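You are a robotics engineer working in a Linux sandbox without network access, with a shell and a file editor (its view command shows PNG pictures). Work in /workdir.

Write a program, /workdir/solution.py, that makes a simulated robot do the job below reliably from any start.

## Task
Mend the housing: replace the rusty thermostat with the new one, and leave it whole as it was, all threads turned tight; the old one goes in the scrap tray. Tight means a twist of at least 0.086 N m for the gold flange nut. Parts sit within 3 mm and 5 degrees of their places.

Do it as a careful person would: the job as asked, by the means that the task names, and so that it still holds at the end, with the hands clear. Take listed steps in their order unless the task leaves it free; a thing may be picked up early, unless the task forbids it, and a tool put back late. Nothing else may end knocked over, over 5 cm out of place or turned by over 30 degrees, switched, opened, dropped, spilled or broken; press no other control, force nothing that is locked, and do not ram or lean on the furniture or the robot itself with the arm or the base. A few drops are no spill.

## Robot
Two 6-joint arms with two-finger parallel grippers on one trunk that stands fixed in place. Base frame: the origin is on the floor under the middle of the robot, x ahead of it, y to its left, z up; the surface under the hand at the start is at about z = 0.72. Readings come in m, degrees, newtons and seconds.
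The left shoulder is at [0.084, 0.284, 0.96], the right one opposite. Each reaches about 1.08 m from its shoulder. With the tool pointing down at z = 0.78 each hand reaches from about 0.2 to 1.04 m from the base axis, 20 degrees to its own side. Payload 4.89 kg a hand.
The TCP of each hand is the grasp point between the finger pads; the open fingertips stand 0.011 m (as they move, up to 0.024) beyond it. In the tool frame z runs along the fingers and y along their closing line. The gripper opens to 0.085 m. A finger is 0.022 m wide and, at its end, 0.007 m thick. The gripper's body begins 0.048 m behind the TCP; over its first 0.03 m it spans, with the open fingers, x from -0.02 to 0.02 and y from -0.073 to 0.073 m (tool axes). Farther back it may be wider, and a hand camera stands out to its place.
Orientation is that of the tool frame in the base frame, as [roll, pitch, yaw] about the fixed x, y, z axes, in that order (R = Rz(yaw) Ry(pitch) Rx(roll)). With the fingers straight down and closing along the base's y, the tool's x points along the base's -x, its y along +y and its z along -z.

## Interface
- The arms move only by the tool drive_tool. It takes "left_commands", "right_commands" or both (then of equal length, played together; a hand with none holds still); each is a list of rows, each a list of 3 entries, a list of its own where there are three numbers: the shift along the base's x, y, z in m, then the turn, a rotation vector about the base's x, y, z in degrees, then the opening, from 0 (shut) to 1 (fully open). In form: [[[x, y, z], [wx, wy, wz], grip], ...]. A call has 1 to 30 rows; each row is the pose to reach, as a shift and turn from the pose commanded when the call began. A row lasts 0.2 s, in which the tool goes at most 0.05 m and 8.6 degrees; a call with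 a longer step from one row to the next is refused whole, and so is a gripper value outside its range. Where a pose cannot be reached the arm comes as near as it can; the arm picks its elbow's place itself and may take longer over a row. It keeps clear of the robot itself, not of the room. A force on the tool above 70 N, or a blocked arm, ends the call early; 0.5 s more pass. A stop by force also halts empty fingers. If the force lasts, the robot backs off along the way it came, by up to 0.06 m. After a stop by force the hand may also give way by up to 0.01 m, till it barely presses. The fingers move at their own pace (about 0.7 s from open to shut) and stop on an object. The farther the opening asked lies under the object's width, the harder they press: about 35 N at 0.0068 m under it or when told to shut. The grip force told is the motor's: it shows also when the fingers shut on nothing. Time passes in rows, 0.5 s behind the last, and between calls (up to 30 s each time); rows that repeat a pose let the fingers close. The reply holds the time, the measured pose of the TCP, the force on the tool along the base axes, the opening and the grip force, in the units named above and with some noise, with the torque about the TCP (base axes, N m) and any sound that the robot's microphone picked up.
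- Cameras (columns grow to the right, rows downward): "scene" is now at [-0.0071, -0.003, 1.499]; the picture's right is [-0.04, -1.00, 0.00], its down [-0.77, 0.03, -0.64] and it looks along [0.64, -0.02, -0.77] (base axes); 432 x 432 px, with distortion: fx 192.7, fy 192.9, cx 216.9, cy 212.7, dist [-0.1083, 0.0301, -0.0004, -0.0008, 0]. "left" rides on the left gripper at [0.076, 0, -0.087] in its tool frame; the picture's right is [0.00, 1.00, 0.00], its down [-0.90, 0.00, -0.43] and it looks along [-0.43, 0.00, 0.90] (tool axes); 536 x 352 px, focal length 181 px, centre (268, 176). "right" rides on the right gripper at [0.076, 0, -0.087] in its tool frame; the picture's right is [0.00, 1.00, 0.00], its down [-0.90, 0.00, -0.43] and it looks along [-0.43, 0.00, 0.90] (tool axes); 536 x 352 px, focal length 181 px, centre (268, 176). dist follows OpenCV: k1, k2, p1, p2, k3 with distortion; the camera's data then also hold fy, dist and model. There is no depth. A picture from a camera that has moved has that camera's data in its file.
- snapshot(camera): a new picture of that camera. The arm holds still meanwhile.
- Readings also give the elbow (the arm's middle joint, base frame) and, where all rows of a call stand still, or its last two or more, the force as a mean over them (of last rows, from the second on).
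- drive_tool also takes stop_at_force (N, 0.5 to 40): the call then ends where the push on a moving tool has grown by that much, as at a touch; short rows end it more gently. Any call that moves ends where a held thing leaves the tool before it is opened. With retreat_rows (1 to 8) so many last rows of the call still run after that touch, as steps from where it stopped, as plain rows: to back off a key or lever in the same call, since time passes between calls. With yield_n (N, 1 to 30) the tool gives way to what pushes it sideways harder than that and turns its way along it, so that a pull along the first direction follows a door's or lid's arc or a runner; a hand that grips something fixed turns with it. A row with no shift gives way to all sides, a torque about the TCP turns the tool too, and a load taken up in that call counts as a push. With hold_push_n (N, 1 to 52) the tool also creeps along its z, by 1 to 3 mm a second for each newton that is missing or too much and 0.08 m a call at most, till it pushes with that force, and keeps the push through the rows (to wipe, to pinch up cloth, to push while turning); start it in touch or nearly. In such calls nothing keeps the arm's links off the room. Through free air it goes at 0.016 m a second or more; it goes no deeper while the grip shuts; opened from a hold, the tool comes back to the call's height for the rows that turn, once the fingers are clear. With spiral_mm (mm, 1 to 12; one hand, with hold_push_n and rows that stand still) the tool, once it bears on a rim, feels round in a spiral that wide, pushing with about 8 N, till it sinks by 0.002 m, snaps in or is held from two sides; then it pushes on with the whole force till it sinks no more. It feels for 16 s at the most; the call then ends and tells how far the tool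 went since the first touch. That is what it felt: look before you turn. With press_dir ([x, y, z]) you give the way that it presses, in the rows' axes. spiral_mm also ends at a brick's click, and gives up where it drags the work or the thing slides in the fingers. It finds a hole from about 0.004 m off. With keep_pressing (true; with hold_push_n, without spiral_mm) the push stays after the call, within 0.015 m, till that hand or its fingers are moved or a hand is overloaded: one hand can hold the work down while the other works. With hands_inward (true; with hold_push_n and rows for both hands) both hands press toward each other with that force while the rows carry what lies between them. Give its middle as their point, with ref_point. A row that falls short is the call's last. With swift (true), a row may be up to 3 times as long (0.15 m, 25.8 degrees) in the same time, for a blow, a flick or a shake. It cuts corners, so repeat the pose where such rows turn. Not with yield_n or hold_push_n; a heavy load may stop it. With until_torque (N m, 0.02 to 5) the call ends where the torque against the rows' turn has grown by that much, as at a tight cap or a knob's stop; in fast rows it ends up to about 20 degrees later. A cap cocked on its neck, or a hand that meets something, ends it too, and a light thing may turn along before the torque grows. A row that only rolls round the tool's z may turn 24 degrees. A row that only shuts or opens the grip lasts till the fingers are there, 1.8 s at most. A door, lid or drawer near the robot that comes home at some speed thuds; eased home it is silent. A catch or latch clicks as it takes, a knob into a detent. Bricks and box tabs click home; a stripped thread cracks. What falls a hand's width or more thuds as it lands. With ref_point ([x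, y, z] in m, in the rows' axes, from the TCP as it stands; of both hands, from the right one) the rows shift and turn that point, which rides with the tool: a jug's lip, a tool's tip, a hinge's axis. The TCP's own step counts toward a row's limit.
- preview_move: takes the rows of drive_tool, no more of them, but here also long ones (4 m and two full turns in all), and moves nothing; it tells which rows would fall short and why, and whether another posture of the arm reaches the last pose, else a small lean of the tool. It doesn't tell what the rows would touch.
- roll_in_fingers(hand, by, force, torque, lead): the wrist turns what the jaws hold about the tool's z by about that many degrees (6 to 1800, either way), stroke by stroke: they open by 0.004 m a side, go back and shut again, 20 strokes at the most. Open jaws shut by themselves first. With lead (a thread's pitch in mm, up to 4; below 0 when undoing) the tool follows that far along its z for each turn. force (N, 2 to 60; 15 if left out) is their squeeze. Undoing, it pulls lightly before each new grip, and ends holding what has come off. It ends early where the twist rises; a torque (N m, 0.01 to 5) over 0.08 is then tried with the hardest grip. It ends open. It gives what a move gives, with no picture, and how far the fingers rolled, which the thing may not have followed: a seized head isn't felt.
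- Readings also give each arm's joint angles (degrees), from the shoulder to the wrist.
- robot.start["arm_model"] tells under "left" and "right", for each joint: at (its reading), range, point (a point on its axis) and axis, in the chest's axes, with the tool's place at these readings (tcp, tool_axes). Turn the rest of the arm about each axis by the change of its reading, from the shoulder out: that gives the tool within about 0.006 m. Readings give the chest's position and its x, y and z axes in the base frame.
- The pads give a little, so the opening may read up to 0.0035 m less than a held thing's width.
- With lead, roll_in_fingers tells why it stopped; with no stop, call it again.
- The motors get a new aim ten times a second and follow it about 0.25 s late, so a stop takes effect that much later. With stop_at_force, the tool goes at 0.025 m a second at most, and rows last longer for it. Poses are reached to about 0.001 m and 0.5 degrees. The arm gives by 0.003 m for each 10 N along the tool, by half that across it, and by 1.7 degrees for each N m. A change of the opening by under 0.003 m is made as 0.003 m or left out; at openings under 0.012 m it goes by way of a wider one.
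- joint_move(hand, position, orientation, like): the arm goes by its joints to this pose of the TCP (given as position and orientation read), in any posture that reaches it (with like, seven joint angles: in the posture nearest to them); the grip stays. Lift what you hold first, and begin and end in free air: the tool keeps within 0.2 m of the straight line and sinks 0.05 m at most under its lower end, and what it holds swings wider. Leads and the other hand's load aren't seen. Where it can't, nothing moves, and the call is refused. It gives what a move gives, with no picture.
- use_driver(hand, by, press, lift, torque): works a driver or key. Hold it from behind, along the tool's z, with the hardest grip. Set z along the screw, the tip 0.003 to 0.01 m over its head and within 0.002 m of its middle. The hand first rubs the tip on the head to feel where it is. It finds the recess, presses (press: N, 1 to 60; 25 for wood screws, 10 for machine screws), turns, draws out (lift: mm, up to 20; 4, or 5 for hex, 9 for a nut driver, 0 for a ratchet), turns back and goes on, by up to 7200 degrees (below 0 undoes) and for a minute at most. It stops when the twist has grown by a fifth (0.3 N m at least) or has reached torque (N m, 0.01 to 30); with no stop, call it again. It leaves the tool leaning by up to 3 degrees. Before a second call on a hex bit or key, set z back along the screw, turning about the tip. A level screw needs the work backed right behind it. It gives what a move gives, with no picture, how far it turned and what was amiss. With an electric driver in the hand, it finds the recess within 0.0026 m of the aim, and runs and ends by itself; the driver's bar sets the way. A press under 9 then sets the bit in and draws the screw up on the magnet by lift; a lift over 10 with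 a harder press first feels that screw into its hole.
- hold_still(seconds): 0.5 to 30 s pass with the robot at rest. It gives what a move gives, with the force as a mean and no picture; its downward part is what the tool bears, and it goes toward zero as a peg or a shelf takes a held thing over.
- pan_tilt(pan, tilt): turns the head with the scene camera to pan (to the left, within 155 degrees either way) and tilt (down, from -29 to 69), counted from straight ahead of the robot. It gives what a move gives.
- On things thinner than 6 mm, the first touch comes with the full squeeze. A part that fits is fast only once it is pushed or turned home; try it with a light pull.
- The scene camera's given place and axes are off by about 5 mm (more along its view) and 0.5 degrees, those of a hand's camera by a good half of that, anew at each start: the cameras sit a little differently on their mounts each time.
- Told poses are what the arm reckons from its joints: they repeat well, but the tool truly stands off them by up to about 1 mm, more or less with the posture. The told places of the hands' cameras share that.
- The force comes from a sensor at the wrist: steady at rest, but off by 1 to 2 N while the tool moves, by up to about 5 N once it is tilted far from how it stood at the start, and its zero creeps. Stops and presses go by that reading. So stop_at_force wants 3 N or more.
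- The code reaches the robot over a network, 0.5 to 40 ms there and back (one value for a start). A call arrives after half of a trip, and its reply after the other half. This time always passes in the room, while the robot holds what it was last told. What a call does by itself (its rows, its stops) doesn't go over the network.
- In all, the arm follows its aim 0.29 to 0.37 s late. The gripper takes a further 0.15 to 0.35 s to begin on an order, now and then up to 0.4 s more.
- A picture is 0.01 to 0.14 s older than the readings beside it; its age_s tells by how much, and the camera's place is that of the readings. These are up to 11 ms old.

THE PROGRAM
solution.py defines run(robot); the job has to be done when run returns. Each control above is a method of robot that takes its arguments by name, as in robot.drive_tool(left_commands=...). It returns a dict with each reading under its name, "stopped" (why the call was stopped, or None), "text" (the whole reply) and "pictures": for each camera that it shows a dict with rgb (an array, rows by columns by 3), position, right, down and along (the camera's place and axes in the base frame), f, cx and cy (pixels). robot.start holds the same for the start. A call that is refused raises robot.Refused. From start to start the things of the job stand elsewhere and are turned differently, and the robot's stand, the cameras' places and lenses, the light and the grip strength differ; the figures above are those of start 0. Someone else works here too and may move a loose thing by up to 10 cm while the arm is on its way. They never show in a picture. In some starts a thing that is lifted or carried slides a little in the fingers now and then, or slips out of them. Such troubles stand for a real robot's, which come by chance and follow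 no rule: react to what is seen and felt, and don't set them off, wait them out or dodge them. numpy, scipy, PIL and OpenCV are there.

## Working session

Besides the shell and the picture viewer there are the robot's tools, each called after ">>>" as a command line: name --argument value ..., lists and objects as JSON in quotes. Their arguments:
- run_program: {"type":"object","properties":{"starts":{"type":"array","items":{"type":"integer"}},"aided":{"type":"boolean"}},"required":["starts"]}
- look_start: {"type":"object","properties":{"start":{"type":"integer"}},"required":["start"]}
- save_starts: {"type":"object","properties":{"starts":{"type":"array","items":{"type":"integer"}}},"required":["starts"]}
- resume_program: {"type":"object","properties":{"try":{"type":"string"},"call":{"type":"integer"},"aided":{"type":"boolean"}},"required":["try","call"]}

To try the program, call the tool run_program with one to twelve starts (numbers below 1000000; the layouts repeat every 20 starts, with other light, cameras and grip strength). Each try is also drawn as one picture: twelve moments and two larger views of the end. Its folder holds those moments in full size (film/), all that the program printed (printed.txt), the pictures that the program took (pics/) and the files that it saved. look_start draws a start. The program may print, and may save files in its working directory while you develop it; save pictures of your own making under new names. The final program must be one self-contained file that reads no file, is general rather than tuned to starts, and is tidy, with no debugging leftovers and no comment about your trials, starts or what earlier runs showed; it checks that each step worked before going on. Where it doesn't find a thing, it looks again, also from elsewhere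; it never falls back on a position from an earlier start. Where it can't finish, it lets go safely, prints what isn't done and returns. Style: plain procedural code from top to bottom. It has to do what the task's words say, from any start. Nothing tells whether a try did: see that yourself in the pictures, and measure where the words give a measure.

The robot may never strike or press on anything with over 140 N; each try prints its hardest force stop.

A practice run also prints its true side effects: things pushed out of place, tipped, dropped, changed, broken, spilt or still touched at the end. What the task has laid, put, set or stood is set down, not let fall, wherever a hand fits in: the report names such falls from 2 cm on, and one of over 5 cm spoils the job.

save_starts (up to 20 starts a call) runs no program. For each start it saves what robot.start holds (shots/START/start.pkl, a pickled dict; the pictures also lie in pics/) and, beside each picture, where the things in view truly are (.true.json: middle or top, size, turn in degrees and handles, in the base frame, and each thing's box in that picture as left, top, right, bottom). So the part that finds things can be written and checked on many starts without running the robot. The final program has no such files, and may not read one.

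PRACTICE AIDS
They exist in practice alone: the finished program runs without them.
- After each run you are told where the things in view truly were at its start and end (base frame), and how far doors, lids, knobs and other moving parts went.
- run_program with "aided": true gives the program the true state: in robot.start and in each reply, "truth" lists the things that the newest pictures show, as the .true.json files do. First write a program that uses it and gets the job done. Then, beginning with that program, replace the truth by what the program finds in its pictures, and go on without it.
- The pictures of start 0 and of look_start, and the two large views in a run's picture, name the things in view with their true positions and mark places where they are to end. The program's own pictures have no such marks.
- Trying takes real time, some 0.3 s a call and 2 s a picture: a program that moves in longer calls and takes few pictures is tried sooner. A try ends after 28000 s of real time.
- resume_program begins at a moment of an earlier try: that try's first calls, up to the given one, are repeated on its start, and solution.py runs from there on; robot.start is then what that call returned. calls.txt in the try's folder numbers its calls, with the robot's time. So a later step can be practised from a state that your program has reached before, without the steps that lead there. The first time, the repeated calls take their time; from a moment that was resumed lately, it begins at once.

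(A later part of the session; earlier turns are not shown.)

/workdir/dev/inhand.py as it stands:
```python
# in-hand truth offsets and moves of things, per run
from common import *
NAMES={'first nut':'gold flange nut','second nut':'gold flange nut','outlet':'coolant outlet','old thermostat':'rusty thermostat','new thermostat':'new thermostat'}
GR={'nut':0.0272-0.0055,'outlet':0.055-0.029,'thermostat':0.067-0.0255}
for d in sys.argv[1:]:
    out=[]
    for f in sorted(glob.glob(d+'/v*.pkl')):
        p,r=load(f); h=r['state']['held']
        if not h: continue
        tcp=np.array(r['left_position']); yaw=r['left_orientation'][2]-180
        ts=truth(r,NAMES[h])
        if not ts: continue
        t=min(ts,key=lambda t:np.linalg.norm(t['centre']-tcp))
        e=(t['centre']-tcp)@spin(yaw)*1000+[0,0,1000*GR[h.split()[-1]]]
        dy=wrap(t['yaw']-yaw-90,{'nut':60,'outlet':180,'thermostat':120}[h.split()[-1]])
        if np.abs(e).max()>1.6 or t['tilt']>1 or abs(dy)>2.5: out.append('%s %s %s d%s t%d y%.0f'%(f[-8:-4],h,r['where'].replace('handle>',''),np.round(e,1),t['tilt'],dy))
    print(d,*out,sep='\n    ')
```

>>> run_program --starts '[13,14,15,16,17,18,19,20,21,22,23,24]' --aided true

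```text
start 13: the program ran to its end; ended at 422 s after 271 calls; force stops 0; side effects: none; picture: runs/012_start13/film.png
truly, at the start (base frame, m): new thermostat middle [0.503, 0.147, 0.745], turned 177.0 degrees; coolant outlet middle [0.633, 0.042, 0.809], turned -135.0 degrees; gold flange nut middle [0.668, 0.077, 0.799], turned -135.0 degrees; gold flange nut middle [0.598, 0.006, 0.799], turned -135.0 degrees; scrap tray top [0.444, -0.054, 0.724], turned 102.0 degrees; inner pad middle [0.708, 0.287, 0.728], turned -45.0 degrees; piston middle [0.656, 0.235, 0.733], turned 135.0 degrees; scrap tray middle [0.444, -0.054, 0.735], turned 102.0 degrees; leaflet middle [0.768, -0.276, 0.853], turned -138.0 degrees; green box left front ear middle [0.785, 0.4, 0.721], turned to -0.0 degrees (shut 90.0, open 0.0); dust boot middle [0.735, 0.151, 0.728], turned 135.0 degrees; outer pad middle [0.797, 0.199, 0.728], turned -43.0 degrees; green box inner wall middle [0.837, 0.274, 0.721], turned to -0.0 degrees (shut 90.0, open 0.0); green box wall top middle [0.856, 0.293, 0.721], turned to -0.0 degrees (shut 90.0, open 0.0); green box front wall middle [0.875, 0.312, 0.721], turned to -0.0 degrees (shut 90.0, open 0.0); green box left side middle [0.857, 0.472, 0.721], turned to 0.0 degrees (shut 90.0, open 0.0)
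truly, at the end (base frame, m): coolant outlet middle [0.634, 0.042, 0.809], turned -135.0 degrees; gold flange nut middle [0.588, 0.163, 0.725], turned -15.0 degrees; gold flange nut middle [0.552, 0.072, 0.727], turned 81.0 degrees; rusty thermostat middle [0.444, -0.053, 0.749], turned -135.0 degrees; scrap tray top [0.444, -0.054, 0.724], turned 102.0 degrees; scrap tray middle [0.444, -0.054, 0.735], turned 102.0 degrees; piston middle [0.656, 0.235, 0.733], turned 135.0 degrees; dust boot middle [0.735, 0.151, 0.728], turned 135.0 degrees; inner pad middle [0.708, 0.287, 0.728], turned -45.0 degrees; outer pad middle [0.797, 0.199, 0.728], turned -43.0 degrees; grease tub middle [0.849, 0.102, 0.732], turned -135.0 degrees
truly, parts that move: green box left front ear turns from 90 (shut) to 0 (open) degrees: -0 at the start, -0 to -0 on the way, -0 at the end; green box inner wall turns from 90 (shut) to 0 (open) degrees: -0 at the start, -0 to -0 on the way, -0 at the end; green box wall top turns from 90 (shut) to 0 (open) degrees: -0 at the start, -0 to -0 on the way, -0 at the end; green box front wall turns from 90 (shut) to 0 (open) degrees: -0 at the start, -0 to -0 on the way, -0 at the end; green box left side turns from 90 (shut) to 0 (open) degrees: 0 at the start, 0 to 0 on the way, 0 at the end; green box right front ear turns from 90 (shut) to 0 (open) degrees: -0 at the start, -0 to -0 on the way, -0 at the end
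Not done: the first nut could not be picked up
t 422.3 calls 271 pics 72

start 14: the program ran to its end; ended at 514 s after 250 calls; force stops 0; side effects: none; picture: runs/012_start14/film.png
truly, at the start (base frame, m): new thermostat middle [0.498, 0.154, 0.745], turned 129.0 degrees; coolant outlet middle [0.704, 0.112, 0.809], turned -135.0 degrees; gold flange nut middle [0.739, 0.148, 0.799], turned -135.0 degrees; gold flange nut middle [0.668, 0.077, 0.799], turned -135.0 degrees; scrap tray top [0.501, -0.026, 0.724], turned -116.0 degrees; leaflet middle [0.766, -0.121, 0.853], turned -124.0 degrees; piston middle [0.727, 0.305, 0.733], turned 135.0 degrees; scrap tray middle [0.501, -0.026, 0.735], turned -116.0 degrees; inner pad middle [0.779, 0.358, 0.728], turned -45.0 degrees; dust boot middle [0.805, 0.221, 0.728], turned 135.0 degrees; green box left front ear middle [0.856, 0.47, 0.721], turned to -0.0 degrees (shut 90.0, open 0.0); outer pad middle [0.868, 0.269, 0.728], turned -43.0 degrees; green box inner wall middle [0.907, 0.345, 0.721], turned to -0.0 degrees (shut 90.0, open 0.0)
truly, at the end (base frame, m): new thermostat middle [0.704, 0.113, 0.773], turned 106.0 degrees; coolant outlet middle [0.704, 0.113, 0.809], turned -135.0 degrees; gold flange nut middle [0.739, 0.148, 0.799], turned -29.0 degrees; gold flange nut middle [0.668, 0.077, 0.799], turned -30.0 degrees; rusty thermostat middle [0.5, -0.028, 0.749], turned -135.0 degrees; scrap tray top [0.499, -0.028, 0.724], turned -117.0 degrees; dust boot middle [0.805, 0.221, 0.728], turned 135.0 degrees; piston middle [0.727, 0.305, 0.733], turned 135.0 degrees; outer pad middle [0.868, 0.269, 0.728], turned -43.0 degrees; grease tub middle [0.919, 0.173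, 0.732], turned -135.0 degrees; leaflet middle [0.766, -0.121, 0.853], turned -124.0 degrees; inner pad middle [0.779, 0.358, 0.728], turned -45.0 degrees; green box inner wall middle [0.907, 0.345, 0.721], turned to -0.0 degrees (shut 90.0, open 0.0); green box wall top middle [0.926, 0.364, 0.721], turned to -0.0 degrees (shut 90.0, open 0.0); scrap tray middle [0.499, -0.028, 0.735], turned -117.0 degrees; green box front wall middle [0.946, 0.383, 0.721], turned to -0.0 degrees (shut 90.0, open 0.0)
truly, parts that move: green box left front ear turns from 90 (shut) to 0 (open) degrees: -0 at the start, -0 to -0 on the way, -0 at the end; green box inner wall turns from 90 (shut) to 0 (open) degrees: -0 at the start, -0 to -0 on the way, -0 at the end; green box wall top turns from 90 (shut) to 0 (open) degrees: -0 at the start, -0 to -0 on the way, -0 at the end; green box front wall turns from 90 (shut) to 0 (open) degrees: -0 at the start, -0 to -0 on the way, -0 at the end; green box right front ear turns from 90 (shut) to 0 (open) degrees: -0 at the start, -0 to -0 on the way, -0 at the end
t 514.4 calls 250 pics 44

start 15: the program ran to its end; ended at 522 s after 253 calls; force stops 0; side effects: none; picture: runs/012_start15/film.png
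truly, at the start (base frame, m): new thermostat middle [0.597, -0.037, 0.745], turned -82.0 degrees; coolant outlet middle [0.704, 0.042, 0.809], turned -135.0 degrees; gold flange nut middle [0.739, 0.077, 0.799], turned -135.0 degrees; gold flange nut middle [0.668, 0.006, 0.799], turned -135.0 degrees; scrap tray top [0.546, -0.179, 0.724], turned 95.0 degrees; leaflet middle [0.778, -0.271, 0.853], turned -130.0 degrees; piston middle [0.727, 0.235, 0.733], turned 135.0 degrees; scrap tray middle [0.546, -0.179, 0.735], turned 95.0 degrees; inner pad middle [0.779, 0.287, 0.728], turned -45.0 degrees; dust boot middle [0.805, 0.151, 0.728], turned 135.0 degrees; green box left front ear middle [0.856, 0.4, 0.721], turned to -0.0 degrees (shut 90.0, open 0.0); outer pad middle [0.868, 0.199, 0.728], turned -43.0 degrees; green box inner wall middle [0.907, 0.274, 0.721], turned to -0.0 degrees (shut 90.0, open 0.0); green box wall top middle [0.926, 0.293, 0.721], turned to -0.0 degrees (shut 90.0, open 0.0); green box front wall middle [0.946, 0.312, 0.721], turned to -0.0 degrees (shut 90.0, open 0.0); green box left side middle [0.928, 0.472, 0.721], turned to 0.0 degrees (shut 90.0, open 0.0)
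truly, at the end (base frame, m): new thermostat middle [0.703, 0.041, 0.773], turned -17.0 degrees; coolant outlet middle [0.703, 0.041, 0.809], turned -135.0 degrees; gold flange nut middle [0.739, 0.077, 0.799], turned -32.0 degrees; gold flange nut middle [0.668, 0.006, 0.799], turned -33.0 degrees; rusty thermostat middle [0.543, -0.177, 0.749], turned -134.0 degrees; scrap tray top [0.546, -0.179, 0.724], turned 95.0 degrees; dust boot middle [0.805, 0.151, 0.728], turned 135.0 degrees; piston middle [0.727, 0.235, 0.733], turned 135.0 degrees; outer pad middle [0.868, 0.199, 0.728], turned -43.0 degrees; grease tub middle [0.919, 0.102, 0.732], turned -135.0 degrees; inner pad middle [0.779, 0.287, 0.728], turned -45.0 degrees; green box inner wall middle [0.907, 0.274, 0.721], turned to -0.0 degrees (shut 90.0, open 0.0); leaflet middle [0.778, -0.271, 0.853], turned -130.0 degrees; green box wall top middle [0.926, 0.293, 0.721], turned to -0.0 degrees (shut 90.0, open 0.0); green box front wall middle [0.946, 0.312, 0.721], turned to -0.0 degrees (shut 90.0, open 0.0); scrap tray middle [0.546, -0.179, 0.735], turned 95.0 degrees
truly, parts that move: green box left front ear turns from 90 (shut) to 0 (open) degrees: -0 at the start, -0 to -0 on the way, -0 at the end; green box inner wall turns from 90 (shut) to 0 (open) degrees: -0 at the start, -0 to -0 on the way, -0 at the end; green box wall top turns from 90 (shut) to 0 (open) degrees: -0 at the start, -0 to -0 on the way, -0 at the end; green box front wall turns from 90 (shut) to 0 (open) degrees: -0 at the start, -0 to -0 on the way, -0 at the end; green box left side turns from 90 (shut) to 0 (open) degrees: 0 at the start, 0 to 0 on the way, 0 at the end; green box right front ear turns from 90 (shut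) to 0 (open) degrees: -0 at the start, -0 to -0 on the way, -0 at the end
t 522.1 calls 253 pics 44

start 16: the program ran to its end; ended at 519 s after 249 calls; force stops 0; side effects: none; picture: runs/012_start16/film.png
truly, at the start (base frame, m): new thermostat middle [0.515, 0.017, 0.745], turned -95.0 degrees; coolant outlet middle [0.668, 0.006, 0.809], turned -135.0 degrees; gold flange nut middle [0.704, 0.042, 0.799], turned -135.0 degrees; gold flange nut middle [0.633, -0.029, 0.799], turned -135.0 degrees; scrap tray top [0.442, -0.109, 0.724], turned 49.0 degrees; leaflet middle [0.728, -0.313, 0.853], turned -127.0 degrees; inner pad middle [0.744, 0.252, 0.728], turned -45.0 degrees; piston middle [0.692, 0.199, 0.733], turned 135.0 degrees; green box left front ear middle [0.82, 0.364, 0.721], turned to -0.0 degrees (shut 90.0, open 0.0); scrap tray middle [0.442, -0.109, 0.735], turned 49.0 degrees; green box inner wall middle [0.872, 0.238, 0.721], turned to -0.0 degrees (shut 90.0, open 0.0); green box left side middle [0.893, 0.437, 0.721], turned to 0.0 degrees (shut 90.0, open 0.0); green box wall top middle [0.891, 0.257, 0.721], turned to -0.0 degrees (shut 90.0, open 0.0); outer pad middle [0.832, 0.163, 0.728], turned -43.0 degrees; green box front wall middle [0.91, 0.277, 0.721], turned to -0.0 degrees (shut 90.0, open 0.0); dust boot middle [0.77, 0.115, 0.728], turned 135.0 degrees
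truly, at the end (base frame, m): new thermostat middle [0.668, 0.006, 0.773], turned -17.0 degrees; coolant outlet middle [0.668, 0.006, 0.809], turned -136.0 degrees; gold flange nut middle [0.704, 0.042, 0.799], turned -30.0 degrees; gold flange nut middle [0.633, -0.029, 0.799], turned -32.0 degrees; rusty thermostat middle [0.443, -0.111, 0.749], turned -135.0 degrees; scrap tray top [0.442, -0.109, 0.724], turned 49.0 degrees; dust boot middle [0.77, 0.115, 0.728], turned 135.0 degrees; piston middle [0.692, 0.199, 0.733], turned 135.0 degrees; outer pad middle [0.832, 0.163, 0.728], turned -43.0 degrees; grease tub middle [0.884, 0.066, 0.732], turned -135.0 degrees; inner pad middle [0.744, 0.252, 0.728], turned -45.0 degrees; green box inner wall middle [0.872, 0.238, 0.721], turned to -0.0 degrees (shut 90.0, open 0.0); green box wall top middle [0.891, 0.257, 0.721], turned to -0.0 degrees (shut 90.0, open 0.0); leaflet middle [0.728, -0.313, 0.853], turned -127.0 degrees; scrap tray middle [0.442, -0.109, 0.735], turned 49.0 degrees; green box front wall middle [0.91, 0.277, 0.721], turned to -0.0 degrees (shut 90.0, open 0.0)
truly, parts that move: green box left front ear turns from 90 (shut) to 0 (open) degrees: -0 at the start, -0 to -0 on the way, -0 at the end; green box inner wall turns from 90 (shut) to 0 (open) degrees: -0 at the start, -0 to -0 on the way, -0 at the end; green box left side turns from 90 (shut) to 0 (open) degrees: 0 at the start, 0 to 0 on the way, 0 at the end; green box wall top turns from 90 (shut) to 0 (open) degrees: -0 at the start, -0 to -0 on the way, -0 at the end; green box front wall turns from 90 (shut) to 0 (open) degrees: -0 at the start, -0 to -0 on the way, -0 at the end; green box right front ear turns from 90 (shut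) to 0 (open) degrees: -0 at the start, -0 to -0 on the way, -0 at the end
t 518.6 calls 249 pics 44

start 17: the program ran to its end; ended at 520 s after 256 calls; force stops 0; side effects: none; picture: runs/012_start17/film.png
truly, at the start (base frame, m): new thermostat middle [0.48, 0.042, 0.745], turned -145.0 degrees; coolant outlet middle [0.668, 0.006, 0.809], turned -135.0 degrees; gold flange nut middle [0.633, -0.029, 0.799], turned -135.0 degrees; scrap tray top [0.589, -0.165, 0.724], turned 50.0 degrees; piston middle [0.692, 0.199, 0.733], turned 135.0 degrees; scrap tray middle [0.589, -0.165, 0.735], turned 50.0 degrees; inner pad middle [0.744, 0.252, 0.728], turned -45.0 degrees; leaflet middle [0.807, -0.276, 0.853], turned -128.0 degrees; dust boot middle [0.77, 0.115, 0.728], turned 135.0 degrees
truly, at the end (base frame, m): new thermostat middle [0.668, 0.006, 0.773], turned 104.0 degrees; coolant outlet middle [0.669, 0.006, 0.809], turned -135.0 degrees; gold flange nut middle [0.704, 0.042, 0.799], turned -30.0 degrees; gold flange nut middle [0.633, -0.029, 0.799], turned -33.0 degrees; rusty thermostat middle [0.588, -0.165, 0.749], turned -135.0 degrees; scrap tray top [0.589, -0.165, 0.724], turned 50.0 degrees; dust boot middle [0.77, 0.115, 0.728], turned 135.0 degrees; piston middle [0.692, 0.199, 0.733], turned 135.0 degrees; outer pad middle [0.832, 0.163, 0.728], turned -43.0 degrees; grease tub middle [0.884, 0.066, 0.732], turned -135.0 degrees; inner pad middle [0.744, 0.252, 0.728], turned -45.0 degrees; scrap tray middle [0.589, -0.165, 0.735], turned 50.0 degrees; leaflet middle [0.807, -0.276, 0.853], turned -128.0 degrees; green box inner wall middle [0.872, 0.238, 0.721], turned to -0.0 degrees (shut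 90.0, open 0.0); green box wall top middle [0.891, 0.257, 0.721], turned to -0.0 degrees (shut 90.0, open 0.0); green box front wall middle [0.91, 0.277, 0.721], turned to -0.0 degrees (shut 90.0, open 0.0)
truly, parts that move: green box inner wall turns from 90 (shut) to 0 (open) degrees: -0 at the start, -0 to -0 on the way, -0 at the end; green box wall top turns from 90 (shut) to 0 (open) degrees: -0 at the start, -0 to -0 on the way, -0 at the end; green box front wall turns from 90 (shut) to 0 (open) degrees: -0 at the start, -0 to -0 on the way, -0 at the end; green box right front ear turns from 90 (shut) to 0 (open) degrees: -0 at the start, -0 to -0 on the way, -0 at the end; green box left front ear turns from 90 (shut) to 0 (open) degrees: -0 at the start, -0 to -0 on the way, -0 at the end
t 519.6 calls 256 pics 44

start 18: the program ran to its end; ended at 547 s after 274 calls; force stops 0; side effects: none; picture: runs/012_start18/film.png
truly, at the start (base frame, m): new thermostat middle [0.594, 0.069, 0.745], turned -100.0 degrees; coolant outlet middle [0.739, 0.077, 0.809], turned -135.0 degrees; gold flange nut middle [0.704, 0.042, 0.799], turned -135.0 degrees; scrap tray top [0.491, -0.065, 0.724], turned -96.0 degrees; leaflet middle [0.774, -0.189, 0.853], turned -146.0 degrees; scrap tray middle [0.491, -0.065, 0.735], turned -96.0 degrees; piston middle [0.762, 0.27, 0.733], turned 135.0 degrees; inner pad middle [0.815, 0.322, 0.728], turned -45.0 degrees
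truly, at the end (base frame, m): new thermostat middle [0.739, 0.078, 0.773], turned -135.0 degrees; coolant outlet middle [0.739, 0.077, 0.809], turned -135.0 degrees; gold flange nut middle [0.774, 0.112, 0.799], turned -32.0 degrees; gold flange nut middle [0.704, 0.042, 0.799], turned -32.0 degrees; rusty thermostat middle [0.49, -0.067, 0.749], turned -135.0 degrees; scrap tray top [0.491, -0.065, 0.724], turned -96.0 degrees; dust boot middle [0.841, 0.186, 0.728], turned 135.0 degrees; piston middle [0.762, 0.27, 0.733], turned 135.0 degrees; outer pad middle [0.903, 0.234, 0.728], turned -43.0 degrees; grease tub middle [0.955, 0.137, 0.732], turned -135.0 degrees; inner pad middle [0.815, 0.322, 0.728], turned -45.0 degrees; leaflet middle [0.774, -0.189, 0.853], turned -146.0 degrees; green box inner wall middle [0.943, 0.309, 0.721], turned to -0.0 degrees (shut 90.0, open 0.0); green box wall top middle [0.962, 0.328, 0.721], turned to -0.0 degrees (shut 90.0, open 0.0); green box front wall middle [0.981, 0.348, 0.721], turned to -0.0 degrees (shut 90.0, open 0.0); scrap tray middle [0.491, -0.065, 0.735], turned -96.0 degrees
truly, parts that move: green box inner wall turns from 90 (shut) to 0 (open) degrees: -0 at the start, -0 to -0 on the way, -0 at the end; green box wall top turns from 90 (shut) to 0 (open) degrees: -0 at the start, -0 to -0 on the way, -0 at the end; green box front wall turns from 90 (shut) to 0 (open) degrees: -0 at the start, -0 to -0 on the way, -0 at the end; green box right front ear turns from 90 (shut) to 0 (open) degrees: -0 at the start, -0 to -0 on the way, -0 at the end; green box left front ear turns from 90 (shut) to 0 (open) degrees: -0 at the start, -0 to -0 on the way, -0 at the end
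t 546.6 calls 274 pics 44

start 19: the program ran to its end; ended at 519 s after 249 calls; force stops 0; side effects: none; picture: runs/012_start19/film.png
truly, at the start (base frame, m): new thermostat middle [0.612, 0.127, 0.745], turned 49.0 degrees; coolant outlet middle [0.739, 0.077, 0.809], turned -135.0 degrees; gold flange nut middle [0.704, 0.042, 0.799], turned -135.0 degrees; scrap tray top [0.569, -0.041, 0.724], turned -140.0 degrees; scrap tray middle [0.569, -0.041, 0.735], turned -140.0 degrees; leaflet middle [0.777, -0.221, 0.853], turned -144.0 degrees; piston middle [0.762, 0.27, 0.733], turned 135.0 degrees; inner pad middle [0.815, 0.322, 0.728], turned -45.0 degrees
truly, at the end (base frame, m): new thermostat middle [0.739, 0.077, 0.773], turned 108.0 degrees; coolant outlet middle [0.739, 0.077, 0.809], turned -135.0 degrees; gold flange nut middle [0.774, 0.112, 0.799], turned -30.0 degrees; gold flange nut middle [0.704, 0.042, 0.799], turned -35.0 degrees; rusty thermostat middle [0.57, -0.043, 0.749], turned -135.0 degrees; scrap tray top [0.569, -0.041, 0.724], turned -140.0 degrees; dust boot middle [0.841, 0.186, 0.728], turned 135.0 degrees; piston middle [0.762, 0.27, 0.733], turned 135.0 degrees; outer pad middle [0.903, 0.234, 0.728], turned -43.0 degrees; grease tub middle [0.955, 0.137, 0.732], turned -135.0 degrees; inner pad middle [0.815, 0.322, 0.728], turned -45.0 degrees; scrap tray middle [0.569, -0.041, 0.735], turned -140.0 degrees; leaflet middle [0.777, -0.221, 0.853], turned -144.0 degrees; green box inner wall middle [0.943, 0.309, 0.721], turned to -0.0 degrees (shut 90.0, open 0.0); green box wall top middle [0.962, 0.328, 0.721], turned to -0.0 degrees (shut 90.0, open 0.0); green box front wall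 middle [0.981, 0.348, 0.721], turned to -0.0 degrees (shut 90.0, open 0.0)
truly, parts that move: green box inner wall turns from 90 (shut) to 0 (open) degrees: -0 at the start, -0 to -0 on the way, -0 at the end; green box wall top turns from 90 (shut) to 0 (open) degrees: -0 at the start, -0 to -0 on the way, -0 at the end; green box left front ear turns from 90 (shut) to 0 (open) degrees: -0 at the start, -0 to -0 on the way, -0 at the end; green box front wall turns from 90 (shut) to 0 (open) degrees: -0 at the start, -0 to -0 on the way, -0 at the end; green box right front ear turns from 90 (shut) to 0 (open) degrees: -0 at the start, -0 to -0 on the way, -0 at the end
t 518.8 calls 249 pics 44

start 20: the program ran to its end; ended at 565 s after 283 calls; force stops 0; side effects: none; picture: runs/012_start20/film.png
truly, at the start (base frame, m): new thermostat middle [0.692, 0.193, 0.745], turned 22.0 degrees; coolant outlet middle [0.739, 0.077, 0.809], turned -135.0 degrees; gold flange nut middle [0.774, 0.112, 0.799], turned -135.0 degrees; gold flange nut middle [0.704, 0.042, 0.799], turned -135.0 degrees; scrap tray top [0.52, -0.064, 0.724], turned -104.0 degrees; leaflet middle [0.775, -0.166, 0.853], turned -149.0 degrees; scrap tray middle [0.52, -0.064, 0.735], turned -104.0 degrees; piston middle [0.762, 0.27, 0.733], turned 135.0 degrees
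truly, at the end (base frame, m): new thermostat middle [0.739, 0.077, 0.773], turned -9.0 degrees; coolant outlet middle [0.739, 0.077, 0.809], turned -135.0 degrees; gold flange nut middle [0.774, 0.112, 0.799], turned -31.0 degrees; gold flange nut middle [0.704, 0.042, 0.799], turned -35.0 degrees; rusty thermostat middle [0.52, -0.064, 0.749], turned -135.0 degrees; scrap tray top [0.52, -0.064, 0.724], turned -104.0 degrees; dust boot middle [0.841, 0.186, 0.728], turned 135.0 degrees; piston middle [0.762, 0.27, 0.733], turned 135.0 degrees; outer pad middle [0.903, 0.234, 0.728], turned -43.0 degrees; grease tub middle [0.955, 0.137, 0.732], turned -135.0 degrees; leaflet middle [0.775, -0.166, 0.853], turned -149.0 degrees; inner pad middle [0.815, 0.322, 0.728], turned -45.0 degrees; green box inner wall middle [0.943, 0.309, 0.721], turned to -0.0 degrees (shut 90.0, open 0.0); green box wall top middle [0.962, 0.328, 0.721], turned to -0.0 degrees (shut 90.0, open 0.0); scrap tray middle [0.52, -0.064, 0.735], turned -104.0 degrees; green box front wall middle [0.981, 0.348, 0.721], turned to -0.0 degrees (shut 90.0, open 0.0)
truly, parts that move: green box inner wall turns from 90 (shut) to 0 (open) degrees: -0 at the start, -0 to -0 on the way, -0 at the end; green box wall top turns from 90 (shut) to 0 (open) degrees: -0 at the start, -0 to -0 on the way, -0 at the end; green box front wall turns from 90 (shut) to 0 (open) degrees: -0 at the start, -0 to -0 on the way, -0 at the end; green box right front ear turns from 90 (shut) to 0 (open) degrees: -0 at the start, -0 to -0 on the way, -0 at the end; green box left front ear turns from 90 (shut) to 0 (open) degrees: -0 at the start, -0 to -0 on the way, -0 at the end
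t 564.8 calls 283 pics 55

start 21: the program ran to its end; ended at 534 s after 252 calls; force stops 0; side effects: none; picture: runs/012_start21/film.png
truly, at the start (base frame, m): new thermostat middle [0.663, -0.011, 0.745], turned 124.0 degrees; coolant outlet middle [0.774, 0.112, 0.809], turned -135.0 degrees; gold flange nut middle [0.81, 0.148, 0.799], turned -135.0 degrees; gold flange nut middle [0.739, 0.077, 0.799], turned -135.0 degrees; scrap tray top [0.544, -0.075, 0.724], turned 150.0 degrees; scrap tray middle [0.544, -0.075, 0.735], turned 150.0 degrees; leaflet middle [0.862, -0.156, 0.853], turned -134.0 degrees
truly, at the end (base frame, m): new thermostat middle [0.775, 0.112, 0.773], turned 107.0 degrees; coolant outlet middle [0.774, 0.112, 0.809], turned -135.0 degrees; gold flange nut middle [0.81, 0.148, 0.799], turned -30.0 degrees; gold flange nut middle [0.739, 0.077, 0.799], turned -35.0 degrees; rusty thermostat middle [0.543, -0.077, 0.749], turned -135.0 degrees; scrap tray top [0.544, -0.075, 0.724], turned 150.0 degrees; dust boot middle [0.876, 0.221, 0.728], turned 135.0 degrees; piston middle [0.798, 0.305, 0.733], turned 135.0 degrees; outer pad middle [0.938, 0.269, 0.728], turned -43.0 degrees; grease tub middle [0.99, 0.173, 0.732], turned -135.0 degrees; inner pad middle [0.85, 0.358, 0.728], turned -45.0 degrees; leaflet middle [0.862, -0.156, 0.853], turned -134.0 degrees; green box inner wall middle [0.978, 0.345, 0.721], turned to -0.0 degrees (shut 90.0, open 0.0); green box wall top middle [0.997, 0.364, 0.721], turned to -0.0 degrees (shut 90.0, open 0.0); green box front wall middle [1.016, 0.383, 0.721], turned to -0.0 degrees (shut 90.0, open 0.0); green box right front ear middle [1.104, 0.293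, 0.721], turned to -0.0 degrees (shut 90.0, open 0.0)
truly, parts that move: green box inner wall turns from 90 (shut) to 0 (open) degrees: -0 at the start, -0 to -0 on the way, -0 at the end; green box wall top turns from 90 (shut) to 0 (open) degrees: -0 at the start, -0 to -0 on the way, -0 at the end; green box front wall turns from 90 (shut) to 0 (open) degrees: -0 at the start, -0 to -0 on the way, -0 at the end; green box right front ear turns from 90 (shut) to 0 (open) degrees: -0 at the start, -0 to -0 on the way, -0 at the end; green box left front ear turns from 90 (shut) to 0 (open) degrees: -0 at the start, -0 to -0 on the way, -0 at the end
t 534.0 calls 252 pics 44

start 22: the program ran to its end; ended at 310 s after 144 calls; force stops 0; side effects: none; picture: runs/012_start22/film.png
truly, at the start (base frame, m): new thermostat middle [0.786, 0.145, 0.745], turned 85.0 degrees; coolant outlet middle [0.668, 0.148, 0.809], turned -135.0 degrees; gold flange nut middle [0.704, 0.183, 0.799], turned -135.0 degrees; gold flange nut middle [0.633, 0.112, 0.799], turned -135.0 degrees; scrap tray top [0.512, 0.044, 0.724], turned -139.0 degrees; piston middle [0.692, 0.341, 0.733], turned 135.0 degrees; inner pad middle [0.744, 0.393, 0.728], turned -45.0 degrees; leaflet middle [0.748, -0.113, 0.853], turned -134.0 degrees; dust boot middle [0.77, 0.257, 0.728], turned 135.0 degrees; scrap tray middle [0.512, 0.044, 0.735], turned -139.0 degrees; outer pad middle [0.832, 0.305, 0.728], turned -43.0 degrees; green box left front ear middle [0.82, 0.506, 0.721], turned to -0.0 degrees (shut 90.0, open 0.0); green box inner wall middle [0.872, 0.38, 0.721], turned to -0.0 degrees (shut 90.0, open 0.0); green box wall top middle [0.891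, 0.399, 0.721], turned to -0.0 degrees (shut 90.0, open 0.0)
truly, at the end (base frame, m): new thermostat middle [0.786, 0.145, 0.745], turned 85.0 degrees; coolant outlet middle [0.61, 0.205, 0.752], turned -109.0 degrees; gold flange nut middle [0.737, 0.304, 0.725], turned -15.0 degrees; gold flange nut middle [0.548, 0.132, 0.725], turned -15.0 degrees; rusty thermostat middle [0.668, 0.148, 0.773], turned -135.0 degrees; scrap tray top [0.505, 0.033, 0.724], turned -136.0 degrees; piston middle [0.692, 0.341, 0.733], turned 135.0 degrees; dust boot middle [0.77, 0.257, 0.728], turned 135.0 degrees; scrap tray middle [0.505, 0.033, 0.735], turned -136.0 degrees; inner pad middle [0.744, 0.393, 0.728], turned -45.0 degrees; outer pad middle [0.832, 0.305, 0.728], turned -43.0 degrees; grease tub middle [0.884, 0.208, 0.732], turned -135.0 degrees; leaflet middle [0.748, -0.113, 0.853], turned -134.0 degrees; green box inner wall middle [0.872, 0.38, 0.721], turned to -0.0 degrees (shut 90.0, open 0.0); green box wall top middle [0.891, 0.399, 0.721], turned to -0.0 degrees (shut 90.0, open 0.0)
truly, parts that move: green box left front ear turns from 90 (shut) to 0 (open) degrees: -0 at the start, -0 to -0 on the way, -0 at the end; green box inner wall turns from 90 (shut) to 0 (open) degrees: -0 at the start, -0 to -0 on the way, -0 at the end; green box wall top turns from 90 (shut) to 0 (open) degrees: -0 at the start, -0 to -0 on the way, -0 at the end; green box front wall turns from 90 (shut) to 0 (open) degrees: -0 at the start, -0 to -0 on the way, -0 at the end; green box right front ear turns from 90 (shut) to 0 (open) degrees: -0 at the start, -0 to -0 on the way, -0 at the end
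Not done: no free place was found for the outlet
t 309.9 calls 144 pics 30

start 23: the program ran to its end; ended at 536 s after 257 calls; force stops 0; side effects: none; picture: runs/012_start23/film.png
truly, at the start (base frame, m): new thermostat middle [0.557, 0.064, 0.745], turned 32.0 degrees; coolant outlet middle [0.668, 0.006, 0.809], turned -135.0 degrees; gold flange nut middle [0.704, 0.042, 0.799], turned -135.0 degrees; gold flange nut middle [0.633, -0.029, 0.799], turned -135.0 degrees; scrap tray top [0.453, -0.087, 0.724], turned -136.0 degrees; leaflet middle [0.735, -0.246, 0.853], turned -154.0 degrees; piston middle [0.692, 0.199, 0.733], turned 135.0 degrees; inner pad middle [0.744, 0.252, 0.728], turned -45.0 degrees; dust boot middle [0.77, 0.115, 0.728], turned 135.0 degrees; outer pad middle [0.832, 0.163, 0.728], turned -43.0 degrees; green box left front ear middle [0.82, 0.364, 0.721], turned to -0.0 degrees (shut 90.0, open 0.0); scrap tray middle [0.453, -0.087, 0.735], turned -136.0 degrees; green box inner wall middle [0.872, 0.238, 0.721], turned to -0.0 degrees (shut 90.0, open 0.0); green box wall top middle [0.891, 0.257, 0.721], turned to -0.0 degrees (shut 90.0, open 0.0); green box front wall middle [0.91, 0.277, 0.721], turned to -0.0 degrees (shut 90.0, open 0.0)
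truly, at the end (base frame, m): new thermostat middle [0.668, 0.006, 0.773], turned -13.0 degrees; coolant outlet middle [0.668, 0.006, 0.809], turned -135.0 degrees; gold flange nut middle [0.704, 0.042, 0.799], turned -33.0 degrees; gold flange nut middle [0.633, -0.029, 0.799], turned -35.0 degrees; rusty thermostat middle [0.452, -0.088, 0.749], turned -135.0 degrees; scrap tray top [0.453, -0.087, 0.724], turned -136.0 degrees; dust boot middle [0.77, 0.115, 0.728], turned 135.0 degrees; piston middle [0.692, 0.199, 0.733], turned 135.0 degrees; outer pad middle [0.832, 0.163, 0.728], turned -43.0 degrees; grease tub middle [0.884, 0.066, 0.732], turned -135.0 degrees; leaflet middle [0.735, -0.246, 0.853], turned -154.0 degrees; inner pad middle [0.744, 0.252, 0.728], turned -45.0 degrees; green box inner wall middle [0.872, 0.238, 0.721], turned to -0.0 degrees (shut 90.0, open 0.0); scrap tray middle [0.453, -0.087, 0.735], turned -136.0 degrees; green box wall top middle [0.891, 0.257, 0.721], turned to -0.0 degrees (shut 90.0, open 0.0); green box front wall middle [0.91, 0.277, 0.721], turned to -0.0 degrees (shut 90.0, open 0.0)
truly, parts that move: green box left front ear turns from 90 (shut) to 0 (open) degrees: -0 at the start, -0 to -0 on the way, -0 at the end; green box inner wall turns from 90 (shut) to 0 (open) degrees: -0 at the start, -0 to -0 on the way, -0 at the end; green box wall top turns from 90 (shut) to 0 (open) degrees: -0 at the start, -0 to -0 on the way, -0 at the end; green box front wall turns from 90 (shut) to 0 (open) degrees: -0 at the start, -0 to -0 on the way, -0 at the end; green box right front ear turns from 90 (shut) to 0 (open) degrees: -0 at the start, -0 to -0 on the way, -0 at the end
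t 536.0 calls 257 pics 46

start 24: the program ran to its end; ended at 526 s after 253 calls; force stops 0; side effects: none; picture: runs/012_start24/film.png
truly, at the start (base frame, m): new thermostat middle [0.504, 0.01, 0.745], turned 145.0 degrees; coolant outlet middle [0.739, 0.077, 0.809], turned -135.0 degrees; gold flange nut middle [0.774, 0.112, 0.799], turned -135.0 degrees; gold flange nut middle [0.704, 0.042, 0.799], turned -135.0 degrees; scrap tray top [0.576, -0.107, 0.724], turned -132.0 degrees; piston middle [0.762, 0.27, 0.733], turned 135.0 degrees; inner pad middle [0.815, 0.322, 0.728], turned -45.0 degrees; scrap tray middle [0.576, -0.107, 0.735], turned -132.0 degrees; dust boot middle [0.841, 0.186, 0.728], turned 135.0 degrees; green box left front ear middle [0.891, 0.435, 0.721], turned to -0.0 degrees (shut 90.0, open 0.0); outer pad middle [0.903, 0.234, 0.728], turned -43.0 degrees; leaflet middle [0.907, -0.167, 0.853], turned -124.0 degrees; green box inner wall middle [0.943, 0.309, 0.721], turned to -0.0 degrees (shut 90.0, open 0.0)
truly, at the end (base frame, m): new thermostat middle [0.739, 0.077, 0.773], turned 105.0 degrees; coolant outlet middle [0.739, 0.077, 0.809], turned -135.0 degrees; gold flange nut middle [0.774, 0.112, 0.799], turned -31.0 degrees; gold flange nut middle [0.704, 0.042, 0.799], turned -34.0 degrees; rusty thermostat middle [0.577, -0.109, 0.749], turned -135.0 degrees; scrap tray top [0.576, -0.107, 0.724], turned -132.0 degrees; dust boot middle [0.841, 0.186, 0.728], turned 135.0 degrees; piston middle [0.762, 0.27, 0.733], turned 135.0 degrees; outer pad middle [0.903, 0.234, 0.728], turned -43.0 degrees; grease tub middle [0.955, 0.137, 0.732], turned -135.0 degrees; inner pad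 middle [0.815, 0.322, 0.728], turned -45.0 degrees; leaflet middle [0.907, -0.167, 0.853], turned -124.0 degrees; green box inner wall middle [0.943, 0.309, 0.721], turned to -0.0 degrees (shut 90.0, open 0.0); green box wall top middle [0.962, 0.328, 0.721], turned to -0.0 degrees (shut 90.0, open 0.0); scrap tray middle [0.576, -0.107, 0.735], turned -132.0 degrees; green box front wall middle [0.981, 0.348, 0.721], turned to -0.0 degrees (shut 90.0, open 0.0)
truly, parts that move: green box left front ear turns from 90 (shut) to 0 (open) degrees: -0 at the start, -0 to -0 on the way, -0 at the end; green box inner wall turns from 90 (shut) to 0 (open) degrees: -0 at the start, -0 to -0 on the way, -0 at the end; green box wall top turns from 90 (shut) to 0 (open) degrees: -0 at the start, -0 to -0 on the way, -0 at the end; green box front wall turns from 90 (shut) to 0 (open) degrees: -0 at the start, -0 to -0 on the way, -0 at the end; green box right front ear turns from 90 (shut) to 0 (open) degrees: -0 at the start, -0 to -0 on the way, -0 at the end
t 526.0 calls 253 pics 44
```

```bash
cd /workdir; python3 dev/inhand.py runs/012_start* | grep -v "old thermostat"; grep -c "left the tool" runs/012*/log.txt | tr '\n' ' '; grep -h "inspect " runs/012*/log.txt; for f in runs/012*/log.txt; do echo $f $(grep -c "seat>touch>lower" $f); done | tr '\n' ' '
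```

```text
runs/012_start13
    v049 first nut fetch>look d[-0.8  0.1  0.7] t2 y-1
runs/012_start14
runs/012_start15
runs/012_start16
runs/012_start17
runs/012_start18
    v031 outlet fit>seat>touch>check_hold>look d[ 0.1 -0.5 -1.8] t0 y-0
    v037 first nut screw_on>seat>touch>check_hold>look d[-0.1 -0.6 -1.8] t0 y0
runs/012_start19
    v024 new thermostat fetch>look d[-0.1 -0.5 -0.1] t0 y3
    v025 new thermostat fit>seat>touch>check_hold>look d[ 0.3  0.2 -0.4] t0 y3
runs/012_start20
    v035 new thermostat fit>seat>touch>check_hold>look d[ 0.3  0.4 -0.9] t0 y6
    v036 new thermostat fit>seat>touch>check_hold>look d[ 0.7 -0.4  0. ] t0 y6
runs/012_start21
runs/012_start22
    v013 outlet lift_out>look d[  0.1  -0.9 -23. ] t1 y-0
    v014 outlet lay_down>check_hold>look d[20.7 -1.4 -5. ] t38 y1
    v015 outlet lay_down>overview>look_from>look d[20.4 -1.4 -2.4] t38 y1
    v016 outlet lay_down>check_hold>look d[19.9 -1.2 -2.9] t38 y1
    v017 outlet lay_down>overview>look_from>look d[21.1 -1.  -2.2] t38 y1
    v018 outlet lay_down>check_hold>look d[20.6 -0.9 -2.8] t38 y1
    v019 outlet lay_down>overview>look_from>look d[20.1 -1.1 -2.9] t38 y1
    v020 outlet lay_down>check_hold>look d[20.2 -1.2 -2.8] t37 y1
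    v021 outlet lay_down>overview>look_from>look d[20.4 -0.5 -3. ] t36 y3
    v022 outlet stand_clear>lay_down>check_hold>look d[20.4 -1.3 -2.5] t36 y3
    v023 outlet stand_clear>lay_down>overview>look_from>look d[20.2 -1.7 -3. ] t36 y3
    v024 outlet stand_clear>lay_down>check_hold>look d[20.6 -1.  -3.1] t36 y3
    v025 outlet stand_clear>lay_down>overview>look_from>look d[20.7 -0.4 -2.7] t36 y3
    v026 outlet stand_clear>lay_down>check_hold>look d[20.4 -1.2 -2.8] t34 y6
    v027 outlet stand_clear>lay_down>overview>look_from>look d[20.6 -0.4 -2.8] t33 y10
    v028 outlet stand_clear>lay_down>check_hold>look d[21.2 -0.8 -2. ] t33 y10
    v029 outlet stand_clear>lay_down>overview>look_from>look d[21.2 -0.8 -2.4] t33 y10
runs/012_start23
runs/012_start24
runs/012_start13/log.txt:2 runs/012_start14/log.txt:0 runs/012_start15/log.txt:0 runs/012_start16/log.txt:0 runs/012_start17/log.txt:0 runs/012_start18/log.txt:0 runs/012_start19/log.txt:0 runs/012_start20/log.txt:1 runs/012_start21/log.txt:0 runs/012_start22/log.txt:0 runs/012_start23/log.txt:0 runs/012_start24/log.txt:0    inspect new thermostat [ 1.2769 -0.1801  0.9371] 0.8224956571352635 -9.40150435125924e-16 0.7725409865379333
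   inspect outlet [0.6112 0.2539 1.5686] 0.3126457113135698 -0.10540974267443966 0.9065333008766174
   inspect new thermostat [1.2031 0.6971 0.5668] 1.588919272110455 2.166858858374432e-16 0.8791328072547913
   inspect outlet [ 0.8353  0.4602 -0.5467] 0.3151154938539867 -0.09678424105976205 0.7824607491493225
   inspect new thermostat [0.6631 0.2265 1.0641] 1.4959260311474494 -1.045350646320285e-15 0.7881076335906982
   inspect outlet [-0.0394 -0.7985  0.4937] 0.19431935507185982 -0.2749520352620397 0.854439914226532
   inspect new thermostat [ 0.7198 -0.3552  0.4689] 1.7822912437470246 1.5980406648108831e-15 0.8221757411956787
   inspect outlet [-0.275  -0.4042  0.0378] 0.20029320341252263 -0.17582685226485528 0.8786681890487671
   inspect new thermostat [0.3339 0.6532 1.1736] 0.8623498117474436 -9.955327210904717e-16 0.8094862103462219
   inspect outlet [ 0.3269 -0.1644  1.0875] 0.07740488584737085 0.16345760400365558 0.9035534858703613
   inspect new thermostat [0.3096 0.1416 1.3853] 1.1183551370664022 -7.87448644530833e-16 0.8732333183288574
   inspect outlet [-0.0699  0.1634  0.7988] 0.26496720802632884 -0.2456169448739588 0.8742963075637817
   inspect new thermostat [ 1.0318  0.4142 -0.1095] 1.6505617036889908 6.681249755912261e-16 0.8444852232933044
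   inspect outlet [ 0.1818  0.2057 -0.4539] 0.3830477761541418 -0.1771806084594043 0.7909815311431885
   inspect new thermostat [0.8865 0.9033 0.7362] 0.8385270692956477 1.7459140048008247e-15 0.8798765540122986
   inspect outlet [-0.1385  0.2231  0.1334] 0.12269871405762899 -0.3993832699544954 0.8311884999275208
   inspect new thermostat [0.419  0.3893 0.7579] 1.4484414452248144 1.541798122852168e-15 0.8714407086372375
   inspect outlet [-0.2402 -0.3156  0.2309] 0.4372995404651271 -0.3421915926170071 0.7602550983428955
   inspect new thermostat [0.3269 0.2652 0.7203] 1.383307811054369 1.5644924770909954e-15 0.8245496153831482
   inspect outlet [0.055  0.2158 0.6501] 0.36132876127150937 -0.17961093354813318 0.861259937286377
   inspect new thermostat [0.4034 0.3902 0.2036] 1.14402670265811 -1.392019663267838e-15 0.8519313335418701
   inspect outlet [-0.2492  0.2299  0.0028] 0.12242343865273828 -0.20241012924419674 0.8635244369506836
runs/012_start13/log.txt 2 runs/012_start14/log.txt 4 runs/012_start15/log.txt 4 runs/012_start16/log.txt 4 runs/012_start17/log.txt 4 runs/012_start18/log.txt 4 runs/012_start19/log.txt 4 runs/012_start20/log.txt 5 runs/012_start21/log.txt 4 runs/012_start22/log.txt 0 runs/012_start23/log.txt 4 runs/012_start24/log.txt 4 
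```

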